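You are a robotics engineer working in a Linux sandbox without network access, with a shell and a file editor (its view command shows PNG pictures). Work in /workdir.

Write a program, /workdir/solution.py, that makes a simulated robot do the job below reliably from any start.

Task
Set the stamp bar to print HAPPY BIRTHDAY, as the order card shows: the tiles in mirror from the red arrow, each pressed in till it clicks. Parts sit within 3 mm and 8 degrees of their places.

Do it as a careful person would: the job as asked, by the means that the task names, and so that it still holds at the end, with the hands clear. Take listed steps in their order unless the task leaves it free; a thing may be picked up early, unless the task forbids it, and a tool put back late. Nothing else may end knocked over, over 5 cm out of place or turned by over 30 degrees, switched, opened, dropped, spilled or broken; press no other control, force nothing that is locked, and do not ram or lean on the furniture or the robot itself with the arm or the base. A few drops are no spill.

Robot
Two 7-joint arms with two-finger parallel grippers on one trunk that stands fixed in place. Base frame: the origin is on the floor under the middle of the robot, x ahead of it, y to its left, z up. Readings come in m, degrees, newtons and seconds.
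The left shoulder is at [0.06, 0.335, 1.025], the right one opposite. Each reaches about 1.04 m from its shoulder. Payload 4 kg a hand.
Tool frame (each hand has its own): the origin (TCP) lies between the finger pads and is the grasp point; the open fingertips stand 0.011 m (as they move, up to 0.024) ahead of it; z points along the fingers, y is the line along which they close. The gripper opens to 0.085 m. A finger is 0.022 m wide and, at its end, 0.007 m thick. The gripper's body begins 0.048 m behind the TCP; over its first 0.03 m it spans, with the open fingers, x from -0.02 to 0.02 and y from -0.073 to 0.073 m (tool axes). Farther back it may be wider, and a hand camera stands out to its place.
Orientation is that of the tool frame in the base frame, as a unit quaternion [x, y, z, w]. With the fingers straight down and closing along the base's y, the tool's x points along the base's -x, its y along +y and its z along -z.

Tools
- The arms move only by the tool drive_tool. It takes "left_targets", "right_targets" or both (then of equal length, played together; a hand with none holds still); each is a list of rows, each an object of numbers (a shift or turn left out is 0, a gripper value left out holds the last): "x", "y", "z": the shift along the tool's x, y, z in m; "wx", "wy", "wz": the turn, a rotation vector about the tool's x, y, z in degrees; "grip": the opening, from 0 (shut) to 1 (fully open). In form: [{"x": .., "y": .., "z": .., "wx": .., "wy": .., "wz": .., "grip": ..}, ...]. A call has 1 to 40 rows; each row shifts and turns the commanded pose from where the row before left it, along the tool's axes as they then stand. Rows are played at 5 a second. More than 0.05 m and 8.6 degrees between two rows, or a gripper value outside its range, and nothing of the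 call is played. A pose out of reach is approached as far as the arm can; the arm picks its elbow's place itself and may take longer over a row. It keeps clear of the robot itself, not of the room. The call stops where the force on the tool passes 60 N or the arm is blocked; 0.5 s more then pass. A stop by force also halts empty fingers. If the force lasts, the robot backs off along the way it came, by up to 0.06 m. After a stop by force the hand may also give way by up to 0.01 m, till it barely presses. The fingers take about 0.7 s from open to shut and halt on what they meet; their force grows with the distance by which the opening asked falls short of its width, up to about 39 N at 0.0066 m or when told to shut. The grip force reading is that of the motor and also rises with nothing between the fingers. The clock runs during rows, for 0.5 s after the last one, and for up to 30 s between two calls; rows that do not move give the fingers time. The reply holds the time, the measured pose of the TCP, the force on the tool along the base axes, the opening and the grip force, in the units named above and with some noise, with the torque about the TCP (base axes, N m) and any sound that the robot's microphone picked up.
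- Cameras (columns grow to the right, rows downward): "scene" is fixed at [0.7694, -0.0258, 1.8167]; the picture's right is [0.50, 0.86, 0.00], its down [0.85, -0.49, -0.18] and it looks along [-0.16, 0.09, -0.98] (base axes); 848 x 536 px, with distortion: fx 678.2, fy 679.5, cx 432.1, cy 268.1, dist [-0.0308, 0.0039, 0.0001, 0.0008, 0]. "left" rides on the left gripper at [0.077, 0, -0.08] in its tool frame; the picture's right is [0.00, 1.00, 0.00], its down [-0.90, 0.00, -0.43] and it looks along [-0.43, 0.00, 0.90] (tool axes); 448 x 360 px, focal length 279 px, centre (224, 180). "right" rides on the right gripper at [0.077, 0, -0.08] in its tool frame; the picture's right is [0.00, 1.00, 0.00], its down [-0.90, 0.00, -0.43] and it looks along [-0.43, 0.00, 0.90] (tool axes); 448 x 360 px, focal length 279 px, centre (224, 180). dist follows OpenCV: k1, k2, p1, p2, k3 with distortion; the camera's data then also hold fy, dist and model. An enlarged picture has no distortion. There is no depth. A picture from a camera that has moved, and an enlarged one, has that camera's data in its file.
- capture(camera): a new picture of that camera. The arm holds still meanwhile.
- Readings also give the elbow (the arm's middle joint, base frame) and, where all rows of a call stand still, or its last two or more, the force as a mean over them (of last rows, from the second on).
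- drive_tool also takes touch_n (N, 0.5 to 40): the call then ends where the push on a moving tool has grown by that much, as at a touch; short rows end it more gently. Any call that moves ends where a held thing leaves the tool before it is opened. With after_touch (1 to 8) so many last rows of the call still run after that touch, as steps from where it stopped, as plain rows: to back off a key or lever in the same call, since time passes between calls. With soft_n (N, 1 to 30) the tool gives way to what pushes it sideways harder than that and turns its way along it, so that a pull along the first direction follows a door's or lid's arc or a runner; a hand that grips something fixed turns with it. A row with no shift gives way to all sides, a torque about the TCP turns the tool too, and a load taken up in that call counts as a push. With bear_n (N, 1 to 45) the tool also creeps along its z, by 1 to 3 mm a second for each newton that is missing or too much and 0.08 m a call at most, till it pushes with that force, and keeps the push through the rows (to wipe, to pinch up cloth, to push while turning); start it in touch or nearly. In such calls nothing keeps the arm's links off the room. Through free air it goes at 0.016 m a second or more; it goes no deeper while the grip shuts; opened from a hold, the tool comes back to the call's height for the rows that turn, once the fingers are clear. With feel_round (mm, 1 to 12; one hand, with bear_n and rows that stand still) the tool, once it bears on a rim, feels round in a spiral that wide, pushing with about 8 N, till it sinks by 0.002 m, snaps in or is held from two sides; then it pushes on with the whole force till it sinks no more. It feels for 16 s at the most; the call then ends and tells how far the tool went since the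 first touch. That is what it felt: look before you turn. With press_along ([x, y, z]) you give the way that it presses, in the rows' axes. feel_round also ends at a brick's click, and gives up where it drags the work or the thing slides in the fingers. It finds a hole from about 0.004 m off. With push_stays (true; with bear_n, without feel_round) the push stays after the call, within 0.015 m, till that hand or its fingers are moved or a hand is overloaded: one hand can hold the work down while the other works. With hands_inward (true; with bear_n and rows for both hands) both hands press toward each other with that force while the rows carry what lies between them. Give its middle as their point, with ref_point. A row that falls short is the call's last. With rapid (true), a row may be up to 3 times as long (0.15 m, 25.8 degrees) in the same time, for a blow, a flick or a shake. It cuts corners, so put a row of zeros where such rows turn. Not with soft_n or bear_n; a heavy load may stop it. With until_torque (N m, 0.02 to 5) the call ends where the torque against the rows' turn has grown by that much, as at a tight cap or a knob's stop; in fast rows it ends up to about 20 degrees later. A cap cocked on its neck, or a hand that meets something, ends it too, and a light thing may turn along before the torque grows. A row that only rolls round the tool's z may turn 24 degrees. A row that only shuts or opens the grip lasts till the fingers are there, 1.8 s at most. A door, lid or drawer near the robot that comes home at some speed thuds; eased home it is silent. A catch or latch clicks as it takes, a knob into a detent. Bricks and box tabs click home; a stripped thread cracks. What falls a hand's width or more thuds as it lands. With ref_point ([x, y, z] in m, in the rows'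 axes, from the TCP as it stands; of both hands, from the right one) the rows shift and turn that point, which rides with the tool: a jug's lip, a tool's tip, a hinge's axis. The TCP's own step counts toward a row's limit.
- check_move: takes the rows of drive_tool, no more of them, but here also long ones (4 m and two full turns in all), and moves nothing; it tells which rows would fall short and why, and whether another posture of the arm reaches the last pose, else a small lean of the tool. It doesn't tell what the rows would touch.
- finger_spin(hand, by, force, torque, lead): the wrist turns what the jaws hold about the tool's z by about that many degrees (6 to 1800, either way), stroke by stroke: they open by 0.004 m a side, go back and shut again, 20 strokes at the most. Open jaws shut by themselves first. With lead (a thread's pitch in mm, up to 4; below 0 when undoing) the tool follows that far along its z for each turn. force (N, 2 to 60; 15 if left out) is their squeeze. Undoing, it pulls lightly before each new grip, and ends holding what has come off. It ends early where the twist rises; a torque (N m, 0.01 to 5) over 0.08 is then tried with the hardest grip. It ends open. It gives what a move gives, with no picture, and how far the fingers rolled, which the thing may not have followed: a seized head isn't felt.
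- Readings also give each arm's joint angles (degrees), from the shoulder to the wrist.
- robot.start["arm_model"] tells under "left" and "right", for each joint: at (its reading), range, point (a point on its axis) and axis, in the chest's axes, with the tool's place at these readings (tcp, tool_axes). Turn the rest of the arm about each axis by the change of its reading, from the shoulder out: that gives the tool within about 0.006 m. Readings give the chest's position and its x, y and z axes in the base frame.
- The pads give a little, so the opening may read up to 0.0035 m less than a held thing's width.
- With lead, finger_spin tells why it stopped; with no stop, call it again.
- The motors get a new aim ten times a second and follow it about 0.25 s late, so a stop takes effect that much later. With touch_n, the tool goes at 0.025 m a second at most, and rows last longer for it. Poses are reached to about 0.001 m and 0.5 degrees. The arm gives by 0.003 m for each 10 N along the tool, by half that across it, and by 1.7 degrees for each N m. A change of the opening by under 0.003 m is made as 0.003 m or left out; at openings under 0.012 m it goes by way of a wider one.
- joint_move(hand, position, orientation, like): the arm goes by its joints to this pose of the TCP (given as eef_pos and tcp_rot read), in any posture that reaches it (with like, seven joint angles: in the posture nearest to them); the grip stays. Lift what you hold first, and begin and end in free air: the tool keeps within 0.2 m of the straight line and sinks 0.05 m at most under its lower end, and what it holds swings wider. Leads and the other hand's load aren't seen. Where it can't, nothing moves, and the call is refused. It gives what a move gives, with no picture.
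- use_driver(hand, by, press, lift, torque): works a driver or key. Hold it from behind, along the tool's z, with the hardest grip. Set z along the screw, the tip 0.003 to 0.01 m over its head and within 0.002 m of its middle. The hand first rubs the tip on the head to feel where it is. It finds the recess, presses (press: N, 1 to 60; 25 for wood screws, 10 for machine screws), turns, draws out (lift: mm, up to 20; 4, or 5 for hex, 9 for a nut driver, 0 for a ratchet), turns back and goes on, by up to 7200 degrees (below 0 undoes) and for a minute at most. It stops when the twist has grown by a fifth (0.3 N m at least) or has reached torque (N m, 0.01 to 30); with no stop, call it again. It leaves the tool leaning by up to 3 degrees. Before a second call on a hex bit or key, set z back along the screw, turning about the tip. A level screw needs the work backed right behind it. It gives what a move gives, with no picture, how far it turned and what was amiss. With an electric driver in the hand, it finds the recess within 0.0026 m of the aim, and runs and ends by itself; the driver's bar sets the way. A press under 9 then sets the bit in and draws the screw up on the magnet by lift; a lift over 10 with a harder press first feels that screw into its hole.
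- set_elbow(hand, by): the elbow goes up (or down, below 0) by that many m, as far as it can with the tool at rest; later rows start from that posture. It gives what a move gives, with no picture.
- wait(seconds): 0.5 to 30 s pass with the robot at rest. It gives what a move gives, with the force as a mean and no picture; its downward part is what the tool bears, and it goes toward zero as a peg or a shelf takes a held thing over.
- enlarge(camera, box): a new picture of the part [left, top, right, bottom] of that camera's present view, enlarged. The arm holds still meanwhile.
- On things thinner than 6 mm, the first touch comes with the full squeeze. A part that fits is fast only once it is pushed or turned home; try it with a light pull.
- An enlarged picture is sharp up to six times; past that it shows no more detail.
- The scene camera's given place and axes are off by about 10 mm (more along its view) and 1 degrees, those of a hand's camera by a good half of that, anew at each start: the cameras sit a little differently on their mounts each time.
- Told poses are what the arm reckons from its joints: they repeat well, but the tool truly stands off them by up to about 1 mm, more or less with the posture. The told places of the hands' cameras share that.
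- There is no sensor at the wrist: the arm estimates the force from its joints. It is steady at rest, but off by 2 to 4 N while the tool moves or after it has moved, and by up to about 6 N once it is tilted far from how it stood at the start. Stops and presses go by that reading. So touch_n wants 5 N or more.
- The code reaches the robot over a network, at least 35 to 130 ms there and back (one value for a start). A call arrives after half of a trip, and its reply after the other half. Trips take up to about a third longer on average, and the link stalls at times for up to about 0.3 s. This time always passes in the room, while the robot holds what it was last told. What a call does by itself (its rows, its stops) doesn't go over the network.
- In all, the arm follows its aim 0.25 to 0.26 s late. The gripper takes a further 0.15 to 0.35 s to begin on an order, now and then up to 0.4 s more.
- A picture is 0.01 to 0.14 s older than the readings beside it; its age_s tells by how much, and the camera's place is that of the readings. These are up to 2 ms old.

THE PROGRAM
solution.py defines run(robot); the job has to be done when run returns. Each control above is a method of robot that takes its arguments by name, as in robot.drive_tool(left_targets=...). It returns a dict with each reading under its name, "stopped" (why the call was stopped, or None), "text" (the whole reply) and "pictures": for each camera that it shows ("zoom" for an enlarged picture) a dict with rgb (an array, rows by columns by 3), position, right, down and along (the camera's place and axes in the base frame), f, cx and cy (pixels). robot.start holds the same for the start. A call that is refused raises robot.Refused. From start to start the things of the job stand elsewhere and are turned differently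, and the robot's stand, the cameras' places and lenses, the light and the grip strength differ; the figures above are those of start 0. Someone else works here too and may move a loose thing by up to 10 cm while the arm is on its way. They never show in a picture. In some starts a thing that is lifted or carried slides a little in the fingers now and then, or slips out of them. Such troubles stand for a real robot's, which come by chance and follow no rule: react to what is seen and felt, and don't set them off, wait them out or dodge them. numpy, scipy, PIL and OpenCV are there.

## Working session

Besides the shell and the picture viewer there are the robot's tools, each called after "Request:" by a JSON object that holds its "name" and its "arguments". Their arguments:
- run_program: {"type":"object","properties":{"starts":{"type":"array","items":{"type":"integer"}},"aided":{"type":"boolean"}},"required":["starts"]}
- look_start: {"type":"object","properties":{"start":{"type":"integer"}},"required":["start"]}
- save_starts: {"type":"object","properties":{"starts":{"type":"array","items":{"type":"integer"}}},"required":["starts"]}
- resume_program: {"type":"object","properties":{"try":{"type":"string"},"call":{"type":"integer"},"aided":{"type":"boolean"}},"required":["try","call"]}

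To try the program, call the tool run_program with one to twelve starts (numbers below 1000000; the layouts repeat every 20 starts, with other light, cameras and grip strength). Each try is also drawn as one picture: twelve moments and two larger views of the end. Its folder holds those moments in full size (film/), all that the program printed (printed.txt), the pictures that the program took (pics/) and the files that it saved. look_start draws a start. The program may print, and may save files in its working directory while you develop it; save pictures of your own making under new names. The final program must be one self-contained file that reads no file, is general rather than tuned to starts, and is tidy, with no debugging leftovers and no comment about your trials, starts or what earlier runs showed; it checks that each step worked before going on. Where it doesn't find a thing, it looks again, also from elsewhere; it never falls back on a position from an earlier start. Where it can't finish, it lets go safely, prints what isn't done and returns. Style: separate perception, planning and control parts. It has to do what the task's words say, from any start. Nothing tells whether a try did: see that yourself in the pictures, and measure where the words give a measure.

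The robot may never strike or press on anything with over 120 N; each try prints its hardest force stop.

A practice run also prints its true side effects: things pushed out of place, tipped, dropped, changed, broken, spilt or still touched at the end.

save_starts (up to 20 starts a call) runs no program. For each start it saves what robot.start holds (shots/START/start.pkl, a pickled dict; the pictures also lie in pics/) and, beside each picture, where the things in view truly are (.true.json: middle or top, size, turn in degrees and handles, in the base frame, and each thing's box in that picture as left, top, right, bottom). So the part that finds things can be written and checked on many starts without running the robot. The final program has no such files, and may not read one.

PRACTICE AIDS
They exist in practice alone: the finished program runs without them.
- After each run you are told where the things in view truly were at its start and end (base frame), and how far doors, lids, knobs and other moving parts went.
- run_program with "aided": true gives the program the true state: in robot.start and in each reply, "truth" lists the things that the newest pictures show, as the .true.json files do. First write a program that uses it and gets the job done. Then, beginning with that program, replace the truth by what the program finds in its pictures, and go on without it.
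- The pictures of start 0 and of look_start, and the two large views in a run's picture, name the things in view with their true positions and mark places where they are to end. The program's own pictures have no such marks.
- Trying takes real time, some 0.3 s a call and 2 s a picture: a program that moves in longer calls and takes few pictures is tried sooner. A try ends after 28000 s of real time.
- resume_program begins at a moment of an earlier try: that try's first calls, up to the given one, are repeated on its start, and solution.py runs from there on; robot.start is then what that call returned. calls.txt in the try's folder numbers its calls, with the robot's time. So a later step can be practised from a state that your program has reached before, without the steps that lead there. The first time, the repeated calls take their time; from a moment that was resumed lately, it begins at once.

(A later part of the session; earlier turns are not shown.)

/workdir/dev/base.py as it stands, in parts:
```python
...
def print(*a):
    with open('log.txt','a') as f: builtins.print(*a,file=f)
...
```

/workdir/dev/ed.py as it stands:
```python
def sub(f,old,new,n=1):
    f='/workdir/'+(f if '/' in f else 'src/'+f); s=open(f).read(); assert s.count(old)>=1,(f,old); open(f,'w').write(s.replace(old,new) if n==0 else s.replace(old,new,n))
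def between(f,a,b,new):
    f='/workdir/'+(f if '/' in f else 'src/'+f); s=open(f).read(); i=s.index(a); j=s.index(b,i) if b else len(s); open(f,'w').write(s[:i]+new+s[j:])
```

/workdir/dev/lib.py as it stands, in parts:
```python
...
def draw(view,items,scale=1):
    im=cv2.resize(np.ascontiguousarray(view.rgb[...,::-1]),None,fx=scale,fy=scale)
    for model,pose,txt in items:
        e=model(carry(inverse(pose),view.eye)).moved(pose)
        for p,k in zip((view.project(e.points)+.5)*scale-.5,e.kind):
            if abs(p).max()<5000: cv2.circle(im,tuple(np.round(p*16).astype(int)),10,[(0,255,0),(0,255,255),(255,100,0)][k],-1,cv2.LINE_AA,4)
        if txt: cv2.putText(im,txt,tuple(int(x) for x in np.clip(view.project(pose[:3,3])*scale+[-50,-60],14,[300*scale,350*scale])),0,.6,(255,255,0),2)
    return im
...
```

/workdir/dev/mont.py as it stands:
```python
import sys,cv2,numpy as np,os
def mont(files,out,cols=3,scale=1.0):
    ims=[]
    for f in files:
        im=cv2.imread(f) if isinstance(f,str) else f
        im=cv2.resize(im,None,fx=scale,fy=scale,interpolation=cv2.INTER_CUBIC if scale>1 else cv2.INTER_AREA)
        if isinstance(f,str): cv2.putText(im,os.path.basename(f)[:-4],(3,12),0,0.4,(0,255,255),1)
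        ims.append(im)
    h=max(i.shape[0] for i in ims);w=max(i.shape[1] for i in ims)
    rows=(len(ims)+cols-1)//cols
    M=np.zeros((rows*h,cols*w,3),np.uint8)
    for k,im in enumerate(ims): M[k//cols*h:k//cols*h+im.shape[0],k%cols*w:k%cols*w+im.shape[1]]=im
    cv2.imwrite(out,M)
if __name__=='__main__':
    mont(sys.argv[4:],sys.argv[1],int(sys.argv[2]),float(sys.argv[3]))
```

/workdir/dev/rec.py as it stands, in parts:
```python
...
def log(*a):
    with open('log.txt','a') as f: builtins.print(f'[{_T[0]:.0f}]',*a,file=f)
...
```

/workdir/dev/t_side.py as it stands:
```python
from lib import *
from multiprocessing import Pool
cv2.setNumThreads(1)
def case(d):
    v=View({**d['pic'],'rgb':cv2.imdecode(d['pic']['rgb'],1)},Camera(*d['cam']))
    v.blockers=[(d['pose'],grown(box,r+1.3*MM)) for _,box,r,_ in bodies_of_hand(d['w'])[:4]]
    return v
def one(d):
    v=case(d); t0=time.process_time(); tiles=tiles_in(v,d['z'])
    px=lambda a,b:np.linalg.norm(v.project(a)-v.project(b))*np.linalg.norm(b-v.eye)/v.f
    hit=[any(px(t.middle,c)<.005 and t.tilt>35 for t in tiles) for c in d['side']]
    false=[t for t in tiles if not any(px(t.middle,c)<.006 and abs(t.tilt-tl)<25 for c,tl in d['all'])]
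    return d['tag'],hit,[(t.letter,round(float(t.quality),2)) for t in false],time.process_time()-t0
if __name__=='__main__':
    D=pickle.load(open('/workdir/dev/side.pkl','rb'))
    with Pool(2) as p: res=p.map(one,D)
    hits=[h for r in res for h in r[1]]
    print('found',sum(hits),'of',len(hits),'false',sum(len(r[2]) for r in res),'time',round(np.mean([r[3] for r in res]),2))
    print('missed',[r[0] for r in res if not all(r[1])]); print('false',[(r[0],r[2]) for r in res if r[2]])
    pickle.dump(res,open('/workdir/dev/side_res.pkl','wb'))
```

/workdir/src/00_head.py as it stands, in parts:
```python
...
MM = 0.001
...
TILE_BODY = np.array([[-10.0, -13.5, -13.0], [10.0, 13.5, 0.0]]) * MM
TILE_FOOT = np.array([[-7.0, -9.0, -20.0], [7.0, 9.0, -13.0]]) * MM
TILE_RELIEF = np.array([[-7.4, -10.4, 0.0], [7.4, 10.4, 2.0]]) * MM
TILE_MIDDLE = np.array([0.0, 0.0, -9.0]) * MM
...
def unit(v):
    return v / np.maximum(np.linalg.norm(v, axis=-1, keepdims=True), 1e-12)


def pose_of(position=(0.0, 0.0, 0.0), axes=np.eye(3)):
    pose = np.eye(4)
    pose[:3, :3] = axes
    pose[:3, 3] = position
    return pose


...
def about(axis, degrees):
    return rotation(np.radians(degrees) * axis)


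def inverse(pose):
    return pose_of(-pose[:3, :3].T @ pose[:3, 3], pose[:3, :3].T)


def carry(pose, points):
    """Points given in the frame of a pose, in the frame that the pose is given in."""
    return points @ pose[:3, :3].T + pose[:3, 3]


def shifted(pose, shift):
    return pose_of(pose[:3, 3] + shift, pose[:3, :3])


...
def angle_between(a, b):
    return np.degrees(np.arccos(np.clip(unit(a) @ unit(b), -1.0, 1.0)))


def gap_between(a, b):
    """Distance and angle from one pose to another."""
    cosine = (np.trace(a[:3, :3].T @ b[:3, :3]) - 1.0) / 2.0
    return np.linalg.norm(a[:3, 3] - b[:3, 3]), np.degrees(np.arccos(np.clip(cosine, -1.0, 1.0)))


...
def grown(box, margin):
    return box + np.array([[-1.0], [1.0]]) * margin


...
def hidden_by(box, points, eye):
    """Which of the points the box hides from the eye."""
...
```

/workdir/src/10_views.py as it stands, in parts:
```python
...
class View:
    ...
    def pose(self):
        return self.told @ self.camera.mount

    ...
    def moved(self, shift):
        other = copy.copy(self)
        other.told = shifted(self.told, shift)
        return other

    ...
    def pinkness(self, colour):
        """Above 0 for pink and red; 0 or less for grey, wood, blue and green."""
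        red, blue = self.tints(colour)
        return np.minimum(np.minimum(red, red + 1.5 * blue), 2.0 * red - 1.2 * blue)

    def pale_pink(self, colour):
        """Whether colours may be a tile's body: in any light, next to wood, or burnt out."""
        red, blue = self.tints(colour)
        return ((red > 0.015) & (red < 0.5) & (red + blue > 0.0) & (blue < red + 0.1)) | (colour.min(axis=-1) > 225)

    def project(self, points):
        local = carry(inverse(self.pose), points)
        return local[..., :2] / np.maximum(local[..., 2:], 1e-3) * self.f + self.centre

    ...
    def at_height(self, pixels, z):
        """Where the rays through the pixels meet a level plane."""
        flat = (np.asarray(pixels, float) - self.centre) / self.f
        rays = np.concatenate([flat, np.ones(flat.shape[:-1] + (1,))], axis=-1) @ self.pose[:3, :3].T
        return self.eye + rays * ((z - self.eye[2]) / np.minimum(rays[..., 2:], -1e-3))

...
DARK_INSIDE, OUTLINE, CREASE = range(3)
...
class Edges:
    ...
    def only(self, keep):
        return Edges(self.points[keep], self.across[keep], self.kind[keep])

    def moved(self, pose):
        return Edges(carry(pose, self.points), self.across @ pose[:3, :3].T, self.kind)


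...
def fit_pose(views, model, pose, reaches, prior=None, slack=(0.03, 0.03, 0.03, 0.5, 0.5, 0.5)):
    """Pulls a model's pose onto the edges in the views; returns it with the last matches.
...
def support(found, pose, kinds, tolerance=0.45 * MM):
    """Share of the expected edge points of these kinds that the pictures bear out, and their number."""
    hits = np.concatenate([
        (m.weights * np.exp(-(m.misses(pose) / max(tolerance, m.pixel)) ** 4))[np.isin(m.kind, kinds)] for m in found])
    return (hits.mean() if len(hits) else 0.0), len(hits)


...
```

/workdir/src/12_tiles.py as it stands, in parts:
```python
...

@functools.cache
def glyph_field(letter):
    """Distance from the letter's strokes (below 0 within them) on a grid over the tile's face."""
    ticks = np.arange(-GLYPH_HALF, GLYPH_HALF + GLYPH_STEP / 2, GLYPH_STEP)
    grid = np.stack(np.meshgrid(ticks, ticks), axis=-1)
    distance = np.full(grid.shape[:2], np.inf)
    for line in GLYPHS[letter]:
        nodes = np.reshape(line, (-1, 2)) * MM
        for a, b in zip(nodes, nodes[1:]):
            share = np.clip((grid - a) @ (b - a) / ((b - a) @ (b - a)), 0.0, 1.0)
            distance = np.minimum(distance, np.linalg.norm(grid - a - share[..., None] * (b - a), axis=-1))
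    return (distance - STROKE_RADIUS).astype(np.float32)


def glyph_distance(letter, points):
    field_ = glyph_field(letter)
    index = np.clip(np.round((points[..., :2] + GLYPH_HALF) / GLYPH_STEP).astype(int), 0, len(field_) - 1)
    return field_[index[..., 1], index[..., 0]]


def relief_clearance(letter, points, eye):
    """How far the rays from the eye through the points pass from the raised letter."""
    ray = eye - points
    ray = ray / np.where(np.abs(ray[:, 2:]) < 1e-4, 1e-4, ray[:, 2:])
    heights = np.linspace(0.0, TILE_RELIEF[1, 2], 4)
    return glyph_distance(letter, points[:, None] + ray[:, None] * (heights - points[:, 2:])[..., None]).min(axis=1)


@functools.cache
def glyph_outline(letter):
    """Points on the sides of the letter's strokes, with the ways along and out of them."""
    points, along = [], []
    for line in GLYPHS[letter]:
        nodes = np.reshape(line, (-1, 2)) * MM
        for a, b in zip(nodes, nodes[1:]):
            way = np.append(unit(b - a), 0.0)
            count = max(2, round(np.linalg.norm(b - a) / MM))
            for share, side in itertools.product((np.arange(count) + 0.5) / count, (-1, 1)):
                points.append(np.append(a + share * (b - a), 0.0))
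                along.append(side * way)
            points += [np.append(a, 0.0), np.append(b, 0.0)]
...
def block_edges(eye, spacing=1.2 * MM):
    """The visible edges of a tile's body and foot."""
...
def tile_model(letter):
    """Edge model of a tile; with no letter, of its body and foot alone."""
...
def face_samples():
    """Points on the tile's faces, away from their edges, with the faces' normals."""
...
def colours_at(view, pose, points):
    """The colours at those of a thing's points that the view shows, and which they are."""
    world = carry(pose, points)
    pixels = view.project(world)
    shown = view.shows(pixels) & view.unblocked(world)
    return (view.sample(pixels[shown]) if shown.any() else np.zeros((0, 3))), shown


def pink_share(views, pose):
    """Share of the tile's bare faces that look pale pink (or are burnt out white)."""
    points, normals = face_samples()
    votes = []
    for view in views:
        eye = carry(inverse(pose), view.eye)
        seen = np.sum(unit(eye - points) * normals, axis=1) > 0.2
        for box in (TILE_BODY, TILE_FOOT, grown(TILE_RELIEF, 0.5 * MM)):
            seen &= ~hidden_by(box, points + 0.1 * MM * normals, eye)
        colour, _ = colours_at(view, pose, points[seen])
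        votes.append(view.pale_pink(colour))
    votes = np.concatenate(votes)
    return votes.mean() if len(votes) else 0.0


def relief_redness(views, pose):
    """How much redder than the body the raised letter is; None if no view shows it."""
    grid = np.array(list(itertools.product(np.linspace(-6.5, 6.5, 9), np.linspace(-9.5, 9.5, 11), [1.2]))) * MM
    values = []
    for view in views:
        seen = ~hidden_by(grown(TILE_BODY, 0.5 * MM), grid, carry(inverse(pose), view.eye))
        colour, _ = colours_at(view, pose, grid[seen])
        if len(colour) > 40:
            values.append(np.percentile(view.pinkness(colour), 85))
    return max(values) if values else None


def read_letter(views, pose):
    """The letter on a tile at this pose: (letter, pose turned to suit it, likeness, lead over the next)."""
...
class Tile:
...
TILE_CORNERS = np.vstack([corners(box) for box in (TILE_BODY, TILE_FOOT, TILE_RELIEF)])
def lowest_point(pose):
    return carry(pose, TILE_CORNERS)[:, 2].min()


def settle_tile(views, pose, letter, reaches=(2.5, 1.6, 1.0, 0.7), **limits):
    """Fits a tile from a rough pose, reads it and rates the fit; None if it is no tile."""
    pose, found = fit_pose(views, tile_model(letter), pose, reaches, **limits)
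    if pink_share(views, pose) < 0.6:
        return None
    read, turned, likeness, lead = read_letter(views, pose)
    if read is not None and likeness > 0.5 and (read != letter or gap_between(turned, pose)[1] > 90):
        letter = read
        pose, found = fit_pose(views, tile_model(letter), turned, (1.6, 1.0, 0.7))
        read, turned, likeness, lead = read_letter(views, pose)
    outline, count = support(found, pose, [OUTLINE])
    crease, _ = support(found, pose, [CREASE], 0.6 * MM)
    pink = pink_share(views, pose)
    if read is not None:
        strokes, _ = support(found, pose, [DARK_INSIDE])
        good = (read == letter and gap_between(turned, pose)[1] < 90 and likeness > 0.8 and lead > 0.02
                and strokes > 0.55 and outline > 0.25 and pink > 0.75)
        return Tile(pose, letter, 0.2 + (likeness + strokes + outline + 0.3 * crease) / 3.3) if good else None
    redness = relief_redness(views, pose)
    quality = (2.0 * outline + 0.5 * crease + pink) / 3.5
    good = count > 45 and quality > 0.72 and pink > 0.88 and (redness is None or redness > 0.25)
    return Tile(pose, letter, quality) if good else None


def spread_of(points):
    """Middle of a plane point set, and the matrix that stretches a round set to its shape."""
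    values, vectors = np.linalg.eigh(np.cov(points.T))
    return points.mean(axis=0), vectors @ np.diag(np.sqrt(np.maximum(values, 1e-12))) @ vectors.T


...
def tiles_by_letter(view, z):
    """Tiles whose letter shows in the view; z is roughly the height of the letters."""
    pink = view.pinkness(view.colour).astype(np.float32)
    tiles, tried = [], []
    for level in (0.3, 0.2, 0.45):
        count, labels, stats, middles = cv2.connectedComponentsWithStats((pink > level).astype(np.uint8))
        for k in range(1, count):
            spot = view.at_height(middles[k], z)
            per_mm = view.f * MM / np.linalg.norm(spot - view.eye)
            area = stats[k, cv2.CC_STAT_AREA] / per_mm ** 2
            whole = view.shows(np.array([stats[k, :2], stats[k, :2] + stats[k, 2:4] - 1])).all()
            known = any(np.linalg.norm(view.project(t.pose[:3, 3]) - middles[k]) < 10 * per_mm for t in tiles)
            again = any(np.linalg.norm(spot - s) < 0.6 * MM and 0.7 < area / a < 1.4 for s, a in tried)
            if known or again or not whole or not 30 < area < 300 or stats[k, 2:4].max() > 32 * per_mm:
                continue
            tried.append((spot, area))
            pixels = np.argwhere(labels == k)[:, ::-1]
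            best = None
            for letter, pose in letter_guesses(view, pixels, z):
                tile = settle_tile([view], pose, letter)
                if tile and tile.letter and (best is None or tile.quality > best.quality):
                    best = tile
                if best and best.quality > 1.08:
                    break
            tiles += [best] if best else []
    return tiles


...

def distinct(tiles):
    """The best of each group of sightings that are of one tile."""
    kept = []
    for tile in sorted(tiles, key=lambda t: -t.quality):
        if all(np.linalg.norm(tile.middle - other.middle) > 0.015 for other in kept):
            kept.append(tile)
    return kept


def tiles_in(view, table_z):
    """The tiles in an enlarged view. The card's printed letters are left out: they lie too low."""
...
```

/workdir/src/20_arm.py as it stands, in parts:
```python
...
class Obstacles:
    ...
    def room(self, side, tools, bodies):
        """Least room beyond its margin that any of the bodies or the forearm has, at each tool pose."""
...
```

```bash
cd /workdir; cat > dev/show_side.py <<'EOF'
from t_side import *
D={d['tag']:d for d in pickle.load(open('/workdir/dev/side.pkl','rb'))}; ims=[]
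for tag in sys.argv[1:]:
    d=D[tag]; v=case(d); tiles=tiles_in(v,d['z'])
    im=draw(v,[(tile_model(t.letter),t.pose,f'{t.letter}{t.quality:.2f} {(t.lowest-d["z"])*1000:.0f}') for t in tiles]); cv2.putText(im,tag,(5,20),0,.7,(0,255,0),2)
    for c in d['side']: cv2.circle(im,tuple(v.project(c).astype(int)),4,(255,0,255),-1)
    ims.append(im)
while len(ims)%4: ims.append(ims[0]*0)
cv2.imwrite('/workdir/dev/m.png',np.vstack([np.hstack(ims[k:k+4]) for k in range(0,len(ims),4)]))
EOF
cd dev; python show_side.py 010_start3:114 010_start3:109 010_start6:106 010_start6:478 011_start3:933 011_start3:111 011_start3:936 011_start7:1056 011_start7:736 011_start7:874 16_start14:492 010_start3:98 011_start2:1450 011_start2:327 16_start16:347 16_start12:347
```

```text
(no output)
```

View /workdir/dev/m.png

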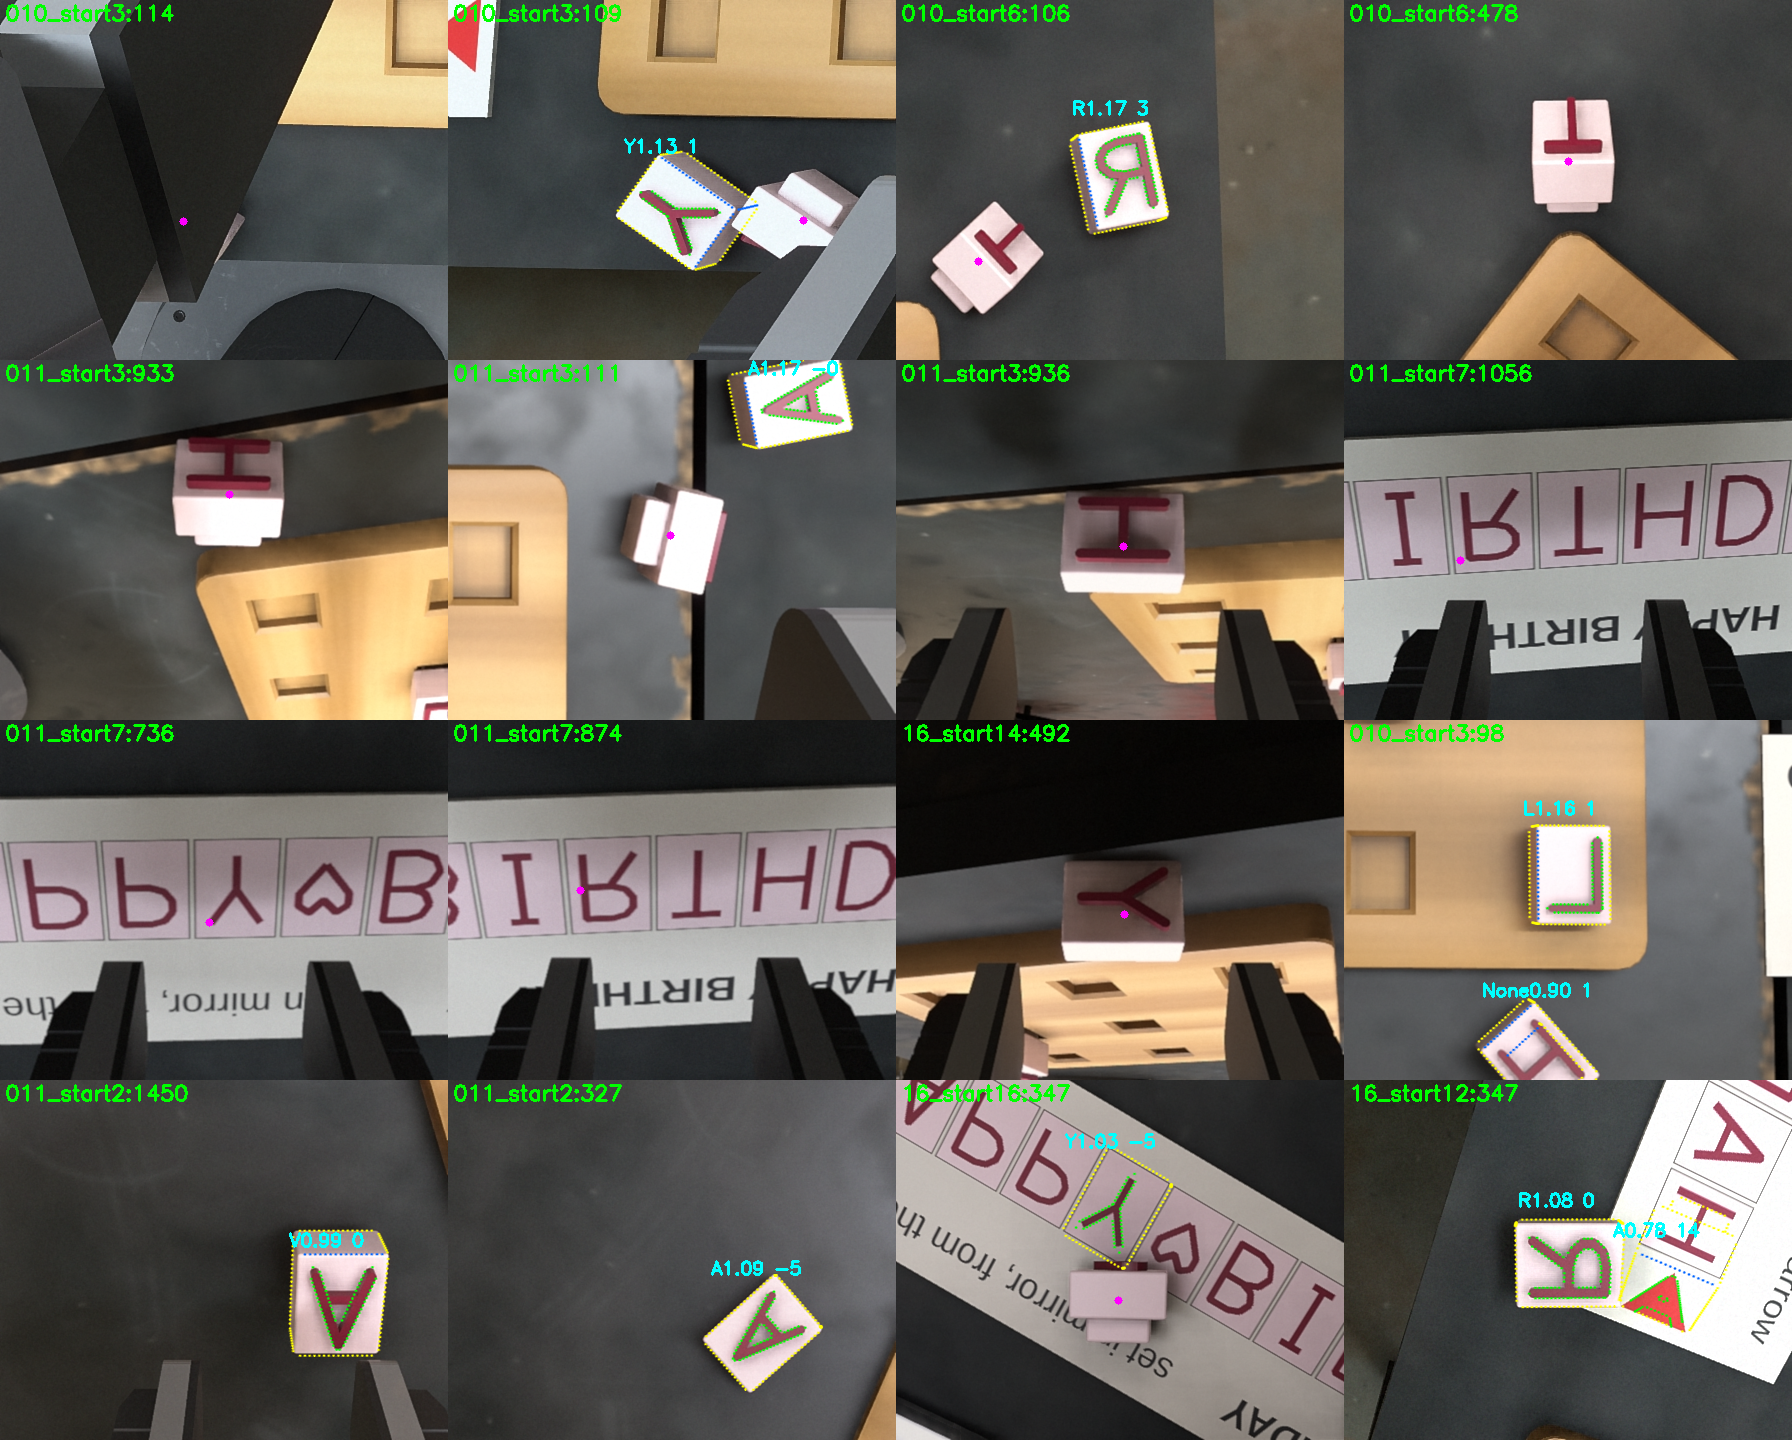

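```bash
cd /workdir; cat > dev/t.py <<'EOF'
from t_side import *
import lib
D={d['tag']:d for d in pickle.load(open('/workdir/dev/side.pkl','rb'))}
def dbg(views,pose,letter,reaches=(2.5, 1.6, 1.0, 0.7),**k):
    r=orig(views,pose,letter,reaches,**k)
    p,found=fit_pose(views,tile_model(letter),pose,reaches,**k)
    read,turned,like,lead=read_letter(views,p)
    print('   ',letter,'t%.0f'%angle_between(pose[:3,2],Z),'->t%.0f'%angle_between(p[:3,2],Z),'low %.0f'%((lowest_point(p)-d['z'])*1000),'px',views[0].project(carry(p,TILE_MIDDLE)).round(),'pink %.2f'%pink_share(views,p),read,'%.2f %.2f'%(like,lead),'out %.2f %d'%support(found,p,[OUTLINE]),'str %.2f'%support(found,p,[DARK_INSIDE])[0],r and round(r.quality,2))
    return r
orig=lib.settle_tile; lib.settle_tile=dbg
for tag in '010_start6:478 011_start3:933 011_start3:111 011_start3:936 16_start14:492 011_start2:1450'.split():
    d=D[tag]; v=case(d); print(tag,[v.project(c).round() for c in d['side']]); lib.tiles_in(v,d['z'])
EOF
cd dev; python t.py | cut -c1-200
```

```text
010_start6:478 [array([224., 161.])]
    Y t51 ->t53 low 2 px [261. 152.] pink 0.46 Y 0.79 0.17 out 0.19 102 str 0.42 None
    Y t52 ->t53 low -1 px [205. 127.] pink 0.45 Y 0.77 0.14 out 0.16 105 str 0.42 None
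    Y t49 ->t51 low -1 px [200. 158.] pink 0.49 Y 0.79 0.15 out 0.18 101 str 0.42 None
    Y t56 ->t57 low -0 px [251. 122.] pink 0.42 Y 0.77 0.12 out 0.20 105 str 0.43 None
    None t25 ->t21 low -10 px [229. 154.] pink 0.99 * 0.31 0.15 out 0.62 94 str 0.00 None
    None t0 ->t6 low -1 px [226. 160.] pink 0.97 V 0.28 0.05 out 0.78 94 str 0.00 None
    None t28 ->t14 low -7 px [226. 155.] pink 0.96 * 0.24 0.05 out 0.61 94 str 0.00 None
    None t55 ->t57 low 1 px [227. 158.] pink 0.93 T 0.66 0.16 out 0.82 96 str 0.00 None
    None t25 ->t14 low -9 px [227. 161.] pink 0.98 V 0.29 0.05 out 0.61 94 str 0.00 None
    None t25 ->t15 low -10 px [226. 161.] pink 1.00 V 0.30 0.06 out 0.68 94 str 0.00 None
    None t55 ->t48 low -3 px [229. 153.] pink 0.86 L 0.22 0.01 out 0.52 105 str 0.00 None
    None t55 ->t57 low 1 px [227. 158.] pink 0.93 T 0.66 0.17 out 0.83 95 str 0.00 None
011_start3:933 [array([229., 134.])]
    H t0 ->t4 low -0 px [230.  72.] pink 0.23 B 0.70 0.05 out 0.22 94 str 0.48 None
    H t7 ->t14 low -4 px [231.  64.] pink 0.24 H 0.88 0.16 out 0.17 81 str 0.85 None
    H t89 ->t95 low 6 px [224. 140.] pink 0.93 H 0.91 0.15 out 0.24 96 str 0.90 None
    H t0 ->t4 low -0 px [230.  72.] pink 0.23 B 0.70 0.05 out 0.22 94 str 0.48 None
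    H t7 ->t14 low -4 px [231.  64.] pink 0.24 H 0.88 0.16 out 0.17 81 str 0.85 None
    H t89 ->t95 low 6 px [224. 140.] pink 0.93 H 0.91 0.15 out 0.24 96 str 0.90 None
    None t90 ->t99 low -3 px [228. 144.] pink 0.94 E 0.66 0.04 out 0.63 97 str 0.00 None
    None t62 ->t57 low -5 px [228. 143.] pink 1.00 E 0.17 0.02 out 0.67 94 str 0.00 None
    None t28 ->t31 low -7 px [228. 137.] pink 0.92 L 0.59 0.14 out 0.83 94 str 0.00 None
    None t0 ->t6 low -5 px [226. 129.] pink 0.64 L 0.05 0.10 out 0.67 95 str 0.00 None
    None t90 ->t99 low -3 px [228. 144.] pink 0.94 E 0.67 0.04 out 0.63 97 str 0.00 None
    None t62 ->t60 low -4 px [234. 141.] pink 0.95 I 0.33 0.04 out 0.42 94 str 0.00 None
    None t0 ->t3 low -5 px [229. 131.] pink 0.61 L 0.10 0.13 out 0.62 95 str 0.00 None
    None t28 ->t31 low -7 px [228. 137.] pink 0.88 L 0.58 0.14 out 0.83 94 str 0.00 None
011_start3:111 [array([222., 176.])]
    A t0 ->t0 low -0 px [337.  41.] pink 1.00 A 0.98 0.11 out 0.99 78 str 0.98 1.17
    None t62 ->t59 low -11 px [235. 179.] pink 1.00 None 0.00 0.00 out 0.94 84 str 0.00 0.82
    None t28 ->t18 low 0 px [227. 181.] pink 1.00 R 0.06 0.00 out 0.64 58 str 0.00 None
    None t62 ->t59 low -9 px [236. 180.] pink 1.00 None 0.00 0.00 out 0.92 62 str 0.00 0.81
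    None t28 ->t20 low -2 px [230. 176.] pink 1.00 E 0.04 0.01 out 0.79 57 str 0.00 None
    None t62 ->t51 low -10 px [228. 175.] pink 0.98 L 0.35 0.00 out 0.61 64 str 0.00 None
    None t28 ->t18 low 2 px [230. 177.] pink 1.00 None 0.00 0.00 out 0.74 74 str 0.00 None
    None t0 ->t5 low 5 px [216. 177.] pink 0.86 R 0.04 0.02 out 0.53 66 str 0.00 None
    None t25 ->t21 low -24 px [230. 173.] pink 1.00 None 0.00 0.00 out 0.72 58 str 0.00 None
011_start3:936 [array([227., 187.])]
    B t72 ->t72 low 2 px [184. 158.] pink 0.11 B 0.55 0.05 out 0.27 97 str 0.43 None
    B t76 ->t80 low 6 px [271. 173.] pink 0.26 B 0.50 0.05 out 0.30 97 str 0.38 None
    B t72 ->t73 low 4 px [188. 177.] pink 0.32 B 0.52 0.01 out 0.29 97 str 0.49 None
    B t76 ->t73 low 4 px [266. 178.] pink 0.32 B 0.53 0.00 out 0.54 93 str 0.49 None
    B t74 ->t81 low 6 px [185. 172.] pink 0.25 B 0.44 0.02 out 0.36 98 str 0.47 None
    B t75 ->t80 low 5 px [270. 174.] pink 0.26 B 0.49 0.02 out 0.29 97 str 0.40 None
    B t74 ->t74 low 4 px [188. 178.] pink 0.40 B 0.51 0.01 out 0.27 97 str 0.54 None
    B t75 ->t72 low 4 px [266. 177.] pink 0.31 B 0.53 0.00 out 0.54 94 str 0.52 None
    None t90 ->t89 low -4 px [227. 178.] pink 0.76 None 0.00 0.00 out 0.72 124 str 0.00 None
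    None t90 ->t89 low -4 px [227. 178.] pink 0.76 None 0.00 0.00 out 0.72 124 str 0.00 None
    None t90 ->t92 low 2 px [229. 185.] pink 0.66 None 0.00 0.00 out 0.48 103 str 0.00 None
    None t62 ->t62 low -0 px [220. 177.] pink 0.59 A 0.31 0.07 out 0.68 94 str 0.00 None
    None t0 ->t3 low -3 px [226. 179.] pink 0.64 None 0.00 0.00 out 0.49 101 str 0.00 None
    None t0 ->t1 low 2 px [232. 182.] pink 0.68 None 0.00 0.00 out 0.54 102 str 0.00 None
    None t90 ->t90 low -1 px [230. 174.] pink 0.61 None 0.00 0.00 out 0.50 113 str 0.00 None
    None t25 ->t24 low -0 px [219. 179.] pink 0.78 None 0.00 0.00 out 0.68 107 str 0.00 None
16_start14:492 [array([229., 194.])]
    Y t0 ->t4 low -1 px [238. 123.] pink 0.26 None 0.00 0.00 out 0.36 104 str 0.58 None
    Y t14 ->t15 low -0 px [252. 125.] pink 0.23 None 0.00 0.00 out 0.32 104 str 0.76 None
    Y t132 ->t131 low 7 px [227. 221.] pink 0.48 None 0.00 0.00 out 0.29 109 str 0.68 None
    Y t0 ->t2 low -2 px [236. 133.] pink 0.17 None 0.00 0.00 out 0.31 118 str 0.61 None
    Y t9 ->t8 low -2 px [230. 135.] pink 0.25 None 0.00 0.00 out 0.30 108 str 0.66 None
    Y t131 ->t133 low 11 px [246. 234.] pink 0.39 Y 0.79 0.11 out 0.35 114 str 0.60 None
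    None t62 ->t62 low -3 px [222. 173.] pink 0.56 T 0.51 0.16 out 0.55 94 str 0.00 None
    None t62 ->t68 low -4 px [239. 174.] pink 0.28 Y 0.67 0.20 out 0.51 94 str 0.00 None
    None t25 ->t26 low 0 px [230. 201.] pink 0.70 L 0.21 0.02 out 0.39 105 str 0.00 None
    None t25 ->t24 low -2 px [216. 197.] pink 0.72 T 0.24 0.02 out 0.37 105 str 0.00 None
    None t62 ->t63 low -3 px [243. 171.] pink 0.37 Y 0.67 0.15 out 0.56 94 str 0.00 None
    None t28 ->t31 low -6 px [226. 184.] pink 0.82 L 0.39 0.11 out 0.78 108 str 0.00 None
    None t25 ->t23 low 1 px [233. 191.] pink 0.81 None 0.00 0.00 out 0.59 101 str 0.00 None
    None t90 ->t88 low 0 px [208. 202.] pink 0.54 None 0.00 0.00 out 0.45 129 str 0.00 None
011_start2:1450 []
    A t0 ->t2 low 0 px [334. 208.] pink 1.00 None 0.00 0.00 out 1.00 73 str 0.99 0.99
    A t1 ->t2 low 0 px [334. 208.] pink 1.00 None 0.00 0.00 out 1.00 73 str 0.99 0.99
    A t68 ->t70 low 7 px [340. 254.] pink 1.00 None 0.00 0.00 out 0.46 61 str 0.90 None
    V t0 ->t2 low 0 px [334. 208.] pink 1.00 None 0.00 0.00 out 1.00 73 str 0.98 0.99
    V t1 ->t2 low 0 px [334. 208.] pink 1.00 None 0.00 0.00 out 1.00 73 str 0.98 0.99
    V t67 ->t77 low 11 px [343. 255.] pink 0.91 None 0.00 0.00 out 0.51 58 str 0.92 None
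```

```bash
cd /workdir; cat > dev/t.py <<'EOF'
from t_side import *
import lib
D={d['tag']:d for d in pickle.load(open('/workdir/dev/side.pkl','rb'))}
ims=[]
def dbg(views,pose,letter,reaches=(2.5, 1.6, 1.0, 0.7),**k):
    p,found=fit_pose(views,tile_model(letter),pose,reaches,**k)
    read,turned,like,lead=read_letter(views,p)
    if read in 'TH' if read else False and like>.5:
      if like>.6 and pink_share(views,p)>.8:
        p,found=fit_pose(views,tile_model(read),turned,(1.6,1,.7)); read,turned,like,lead=read_letter(views,p)
        print('   ',letter,'t%.0f'%angle_between(p[:3,2],Z),'low %.0f'%((lowest_point(p)-d['z'])*1000),'pink %.2f'%pink_share(views,p),read,'%.2f %.2f'%(like,lead),'out %.2f %d'%support(found,p,[OUTLINE]),'str %.2f'%support(found,p,[DARK_INSIDE])[0])
        c=(views[0].project(carry(p,TILE_MIDDLE))*2).astype(int); ims.append(draw(views[0],[(tile_model(read),p,'')],2)[c[1]-180:c[1]+180,c[0]-200:c[0]+200])
    return None
lib.settle_tile=dbg
for tag in '010_start6:478 010_start6:106 011_start3:933'.split():
    d=D[tag]; v=case(d); print(tag); lib.tiles_in(v,d['z'])
ims=[cv2.resize(i,(400,360)) for i in ims if i.size]
cv2.imwrite('m.png',np.hstack(ims[:5]))
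EOF
cd dev; python t.py | cut -c1-200
```

```text
010_start6:478
    None t57 low 2 pink 0.93 T 0.64 0.15 out 0.84 107 str 0.71
    None t57 low 2 pink 0.93 T 0.64 0.15 out 0.84 107 str 0.71
010_start6:106
011_start3:933
    H t95 low 5 pink 0.93 H 0.92 0.15 out 0.24 96 str 0.90
    H t95 low 5 pink 0.93 H 0.92 0.15 out 0.24 96 str 0.90
```

View /workdir/dev/m.png

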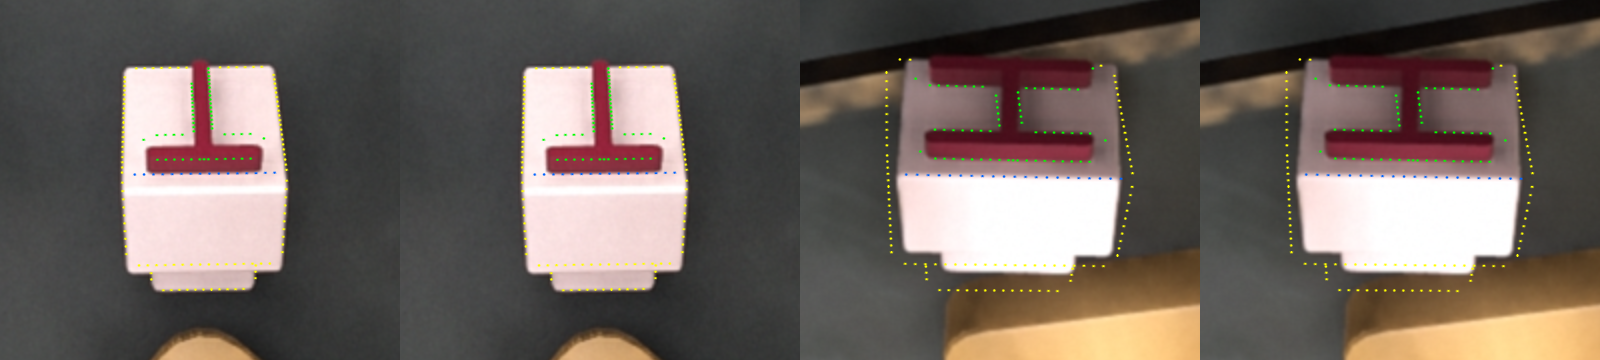

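```bash
cd /workdir; cp -r src dev/src_016; cat > dev/e.py <<'EOF'
exec(open('/workdir/dev/ed.py').read())
between('12_tiles.py','def settle_tile(','def spread_of(','''def jogs(view, pose):
    """The pose and some near it, in case a fit has caught on a wrong edge."""
    ray, pivot = pose[:3, 3] - view.eye, pose_of(TILE_MIDDLE)
    turns = [pose_of(axes=about(axis, turn)) for axis in (X, Y) for turn in (-12.0, 12.0)]
    return [shifted(pose, share * ray) for share in (0.0, 0.05, -0.05)] + [pose @ pivot @ t @ inverse(pivot) for t in turns]


def lettered_tile(views, pose, letter, **limits):
    """The tile near a pose that shows this letter, or None."""
    best = None
    for start in jogs(views[-1], pose):
        pose, found = fit_pose(views, tile_model(letter), start, (2.0, 1.4, 1.0, 0.7), **limits)
        read, turned, likeness, lead = read_letter(views, pose)
        outline, strokes = (support(found, pose, [kind])[0] for kind in (OUTLINE, DARK_INSIDE))
        quality = 0.2 + (likeness + strokes + outline + 0.3 * support(found, pose, [CREASE], 0.6 * MM)[0]) / 3.3
        if (read == letter and gap_between(turned, pose)[1] < 90 and likeness > 0.8 and lead > 0.02 and strokes > 0.55
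                and outline > 0.25 and pink_share(views, pose) > 0.75 and not (best and best.quality > quality)):
            best = Tile(pose, letter, quality)
            if outline > 0.55:
                break
    return best


def settle_tile(views, pose, letter, reaches=(2.5, 1.6, 1.0, 0.7), **limits):
    """Fits a tile from a rough pose, reads it and rates the fit; None if it is no tile.

    Where the views do not show its face, it keeps the letter given.
    """
    pose, found = fit_pose(views, tile_model(letter), pose, reaches, **limits)
    if (pink := pink_share(views, pose)) < 0.6:
        return None
    read, turned, likeness, _ = read_letter(views, pose)
    if read is not None:
        return lettered_tile(views, turned, read, **limits) if likeness > 0.55 else None
    outline, count = support(found, pose, [OUTLINE])
    redness = relief_redness(views, pose)
    quality = (2.0 * outline + 0.5 * support(found, pose, [CREASE], 0.6 * MM)[0] + pink) / 3.5
    good = count > 45 and quality > 0.72 and pink > 0.88 and (redness is None or redness > 0.25)
    return Tile(pose, letter, quality) if good else None


''')
sub('12_tiles.py','''                if tile and tile.letter and (best is None or tile.quality > best.quality):''','''                if tile and read_letter([view], tile.pose)[0] and (best is None or tile.quality > best.quality):''')
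between('12_tiles.py','@functools.cache\ndef resting_axes','def distinct(','''@functools.cache
def resting_axes():
    """For each way that a tile can lean, its axes all round; a half turn of the letter makes no difference."""
    level = [[about(Z, yaw) @ about(X, flip) for yaw in range(0, 180, 12)] for flip in (0, 180)]
    leans = [about(Y, 90), about(X, 90), about(X, 52), about(Y, 62), about(X, 25), about(Y, 28)]
    return level + [[about(Z, yaw) @ lean for yaw in range(0, 360, 12)] for lean in leans]


class ShapeFinder:
    """Rates the places in a view by how well a tile's outline and bare faces fit there."""
    PAD, WAYS = 40, 12

    def __init__(self, view, z, known):
        self.view, self.spot = view, view.at_height(view.size / 2.0, z)
        self.shrink = min(1.0, np.linalg.norm(self.spot - view.eye) / (view.f * MM))
        small = cv2.resize(view.colour, None, fx=self.shrink, fy=self.shrink, interpolation=cv2.INTER_AREA)
        pink = view.pinkness(small)
        pale = view.pale_pink(small).astype(np.float32)
        tinted = ((pink > 0.04) & (small[..., 1] > 25)).astype(np.float32)
        for tile in known:
            hull = cv2.convexHull(np.round(view.project(carry(tile.pose, TILE_CORNERS)) * self.shrink).astype(np.int32))
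            for mask in (pale, tinted):
                cv2.fillConvexPoly(mask, hull, 0.0)
        self.room = (cv2.blur(pale, (13, 13)) > 0.6) & (cv2.blur(tinted, (31, 31)) > 0.02)
        channels = np.dstack([np.log(small[..., 1] + 25.0), 2.0 * np.clip(pink, 0.0, 0.15)]).astype(np.float32)
        dx, dy = cv2.Sobel(channels, -1, 1, 0) / 8.0, cv2.Sobel(channels, -1, 0, 1) / 8.0
        strongest = (dx ** 2 + dy ** 2).argmax(axis=2)[..., None]
        dx, dy = np.take_along_axis(dx, strongest, 2)[..., 0], np.take_along_axis(dy, strongest, 2)[..., 0]
        size, way = np.hypot(dx, dy), np.arctan2(dy, dx)
        edged = size / (size + 0.03)
        layers = [(edged * np.cos(way - np.pi * k / self.WAYS) ** 12).astype(np.float32) for k in range(self.WAYS)]
        self.layers = [np.pad(0.5 * (layer + cv2.dilate(layer, np.ones((3, 3)))), self.PAD) for layer in layers]
        self.bare = np.pad(pale * (1.0 - edged), self.PAD)

    def total(self, layers, points):
        """For each place of the tile, the sum of the layers at its points."""
        shifts = (self.view.project(points) - self.view.project(self.spot)) * self.shrink
        height, width = self.room.shape
        return sum(layer[v:v + height, u:u + width] for layer, (u, v) in
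                   zip(layers, np.clip(np.round(shifts).astype(int), -self.PAD, self.PAD) + self.PAD))

    def best_place(self, axes):
        """(score, pose) of a tile with these axes where it fits best."""
        view, pose = self.view, pose_of(self.spot - axes @ TILE_MIDDLE, axes)
        eye = carry(inverse(pose), view.eye)
        edges = block_edges(eye, 4.0 * MM).moved(pose)
        edges = edges.only(edges.kind == OUTLINE)
        normals = view.project(edges.points + MM * edges.across) - view.project(edges.points)
        ways = np.round(np.arctan2(normals[:, 1], normals[:, 0]) * self.WAYS / np.pi).astype(int) % self.WAYS
        outline = self.total([self.layers[k] for k in ways], edges.points) / (len(ways) + 4.0)
        faces = bare_faces(eye, 0.4)[::5]
        bare = (self.total(itertools.repeat(self.bare), carry(pose, faces)) + 1.0) / (len(faces) + 2.0)
        _, score, _, cell = cv2.minMaxLoc(outline * bare * self.room)
        middle = view.at_height((np.array(cell) + 0.5) / self.shrink - 0.5, self.spot[2])
        return score, pose_of(middle - axes @ TILE_MIDDLE, axes)


def tiles_by_shape(view, table_z, known):
    """Tiles whose letter does not show well, found by their body and foot."""
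    finder = ShapeFinder(view, table_z + 0.011, known)
    if not finder.room.any():
        return []
    guesses = []
    for ways in resting_axes():
        ranked = sorted(map(finder.best_place, ways), key=lambda entry: -entry[0])
        guesses += [ranked[0], next(entry for entry in ranked if gap_between(entry[1], ranked[0][1])[1] > 30.0)]
    least = max(0.15, 0.6 * max(score for score, _ in guesses))
    tiles = [settle_tile([view], pose, None, (3.0, 2.2, 1.5, 1.0, 0.7)) for score, pose in guesses if score > least]
    return [tile for tile in tiles if tile]


''')
between('12_tiles.py','def pink_share(','def relief_redness(','''def bare_faces(eye, facing):
    """The points on a tile's faces that face the eye so well, and that nothing of the tile hides."""
    points, normals = face_samples()
    seen = np.sum(unit(eye - points) * normals, axis=1) > facing
    for box in (TILE_BODY, TILE_FOOT, grown(TILE_RELIEF, 0.5 * MM)):
        seen &= ~hidden_by(box, points + 0.1 * MM * normals, eye)
    return points[seen]


def pink_share(views, pose):
    """Share of the tile's bare faces that look pale pink (or are burnt out white)."""
    votes = np.concatenate([view.pale_pink(colours_at(view, pose, bare_faces(carry(inverse(pose), view.eye), 0.2))[0])
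                            for view in views])
    return votes.mean() if len(votes) else 0.0


''')
EOF
python dev/e.py; cd dev; OMP_NUM_THREADS=1 python t_side.py
```

```text
found 53 of 76 false 18 time 1.23
missed ['010_start3:512', '010_start3:114', '010_start3:109', '010_start6:107', '011_start3:114', '011_start3:130', '011_start3:109', '011_start3:936', '011_start7:1056', '011_start7:736', '011_start7:874', '011_start7:154', '16_start13:112', '16_start14:492', '16_start16:516', '16_start16:809', '16_start16:347', '16_start16:417', '16_start16:360', '16_start16:874', '16_start16:482', '16_start16:414', '16_start16:480']
false [('010_start1:109', [(None, 0.73)]), ('010_start3:97', [(None, 0.77)]), ('010_start3:98', [('L', 1.16)]), ('010_start3:300', [(None, 0.76)]), ('010_start6:131', [('E', 1.17)]), ('011_start2:1450', [(None, 0.99)]), ('011_start2:2274', [(None, 0.76)]), ('011_start2:327', [('A', 1.09)]), ('011_start4:689', [(None, 0.8)]), ('011_start4:105', [('M', 1.14)]), ('011_start9:189', [(None, 0.73)]), ('16_start12:347', [(None, 0.8), ('A', 0.78)]), ('16_start13:244', [('A', 0.78)]), ('16_start16:347', [('Y', 0.97)]), ('16_start16:867', [('*', 0.94)]), ('16_start16:480', [('Y', 0.97)]), ('16_start16:354', [('A', 0.88)])]
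```

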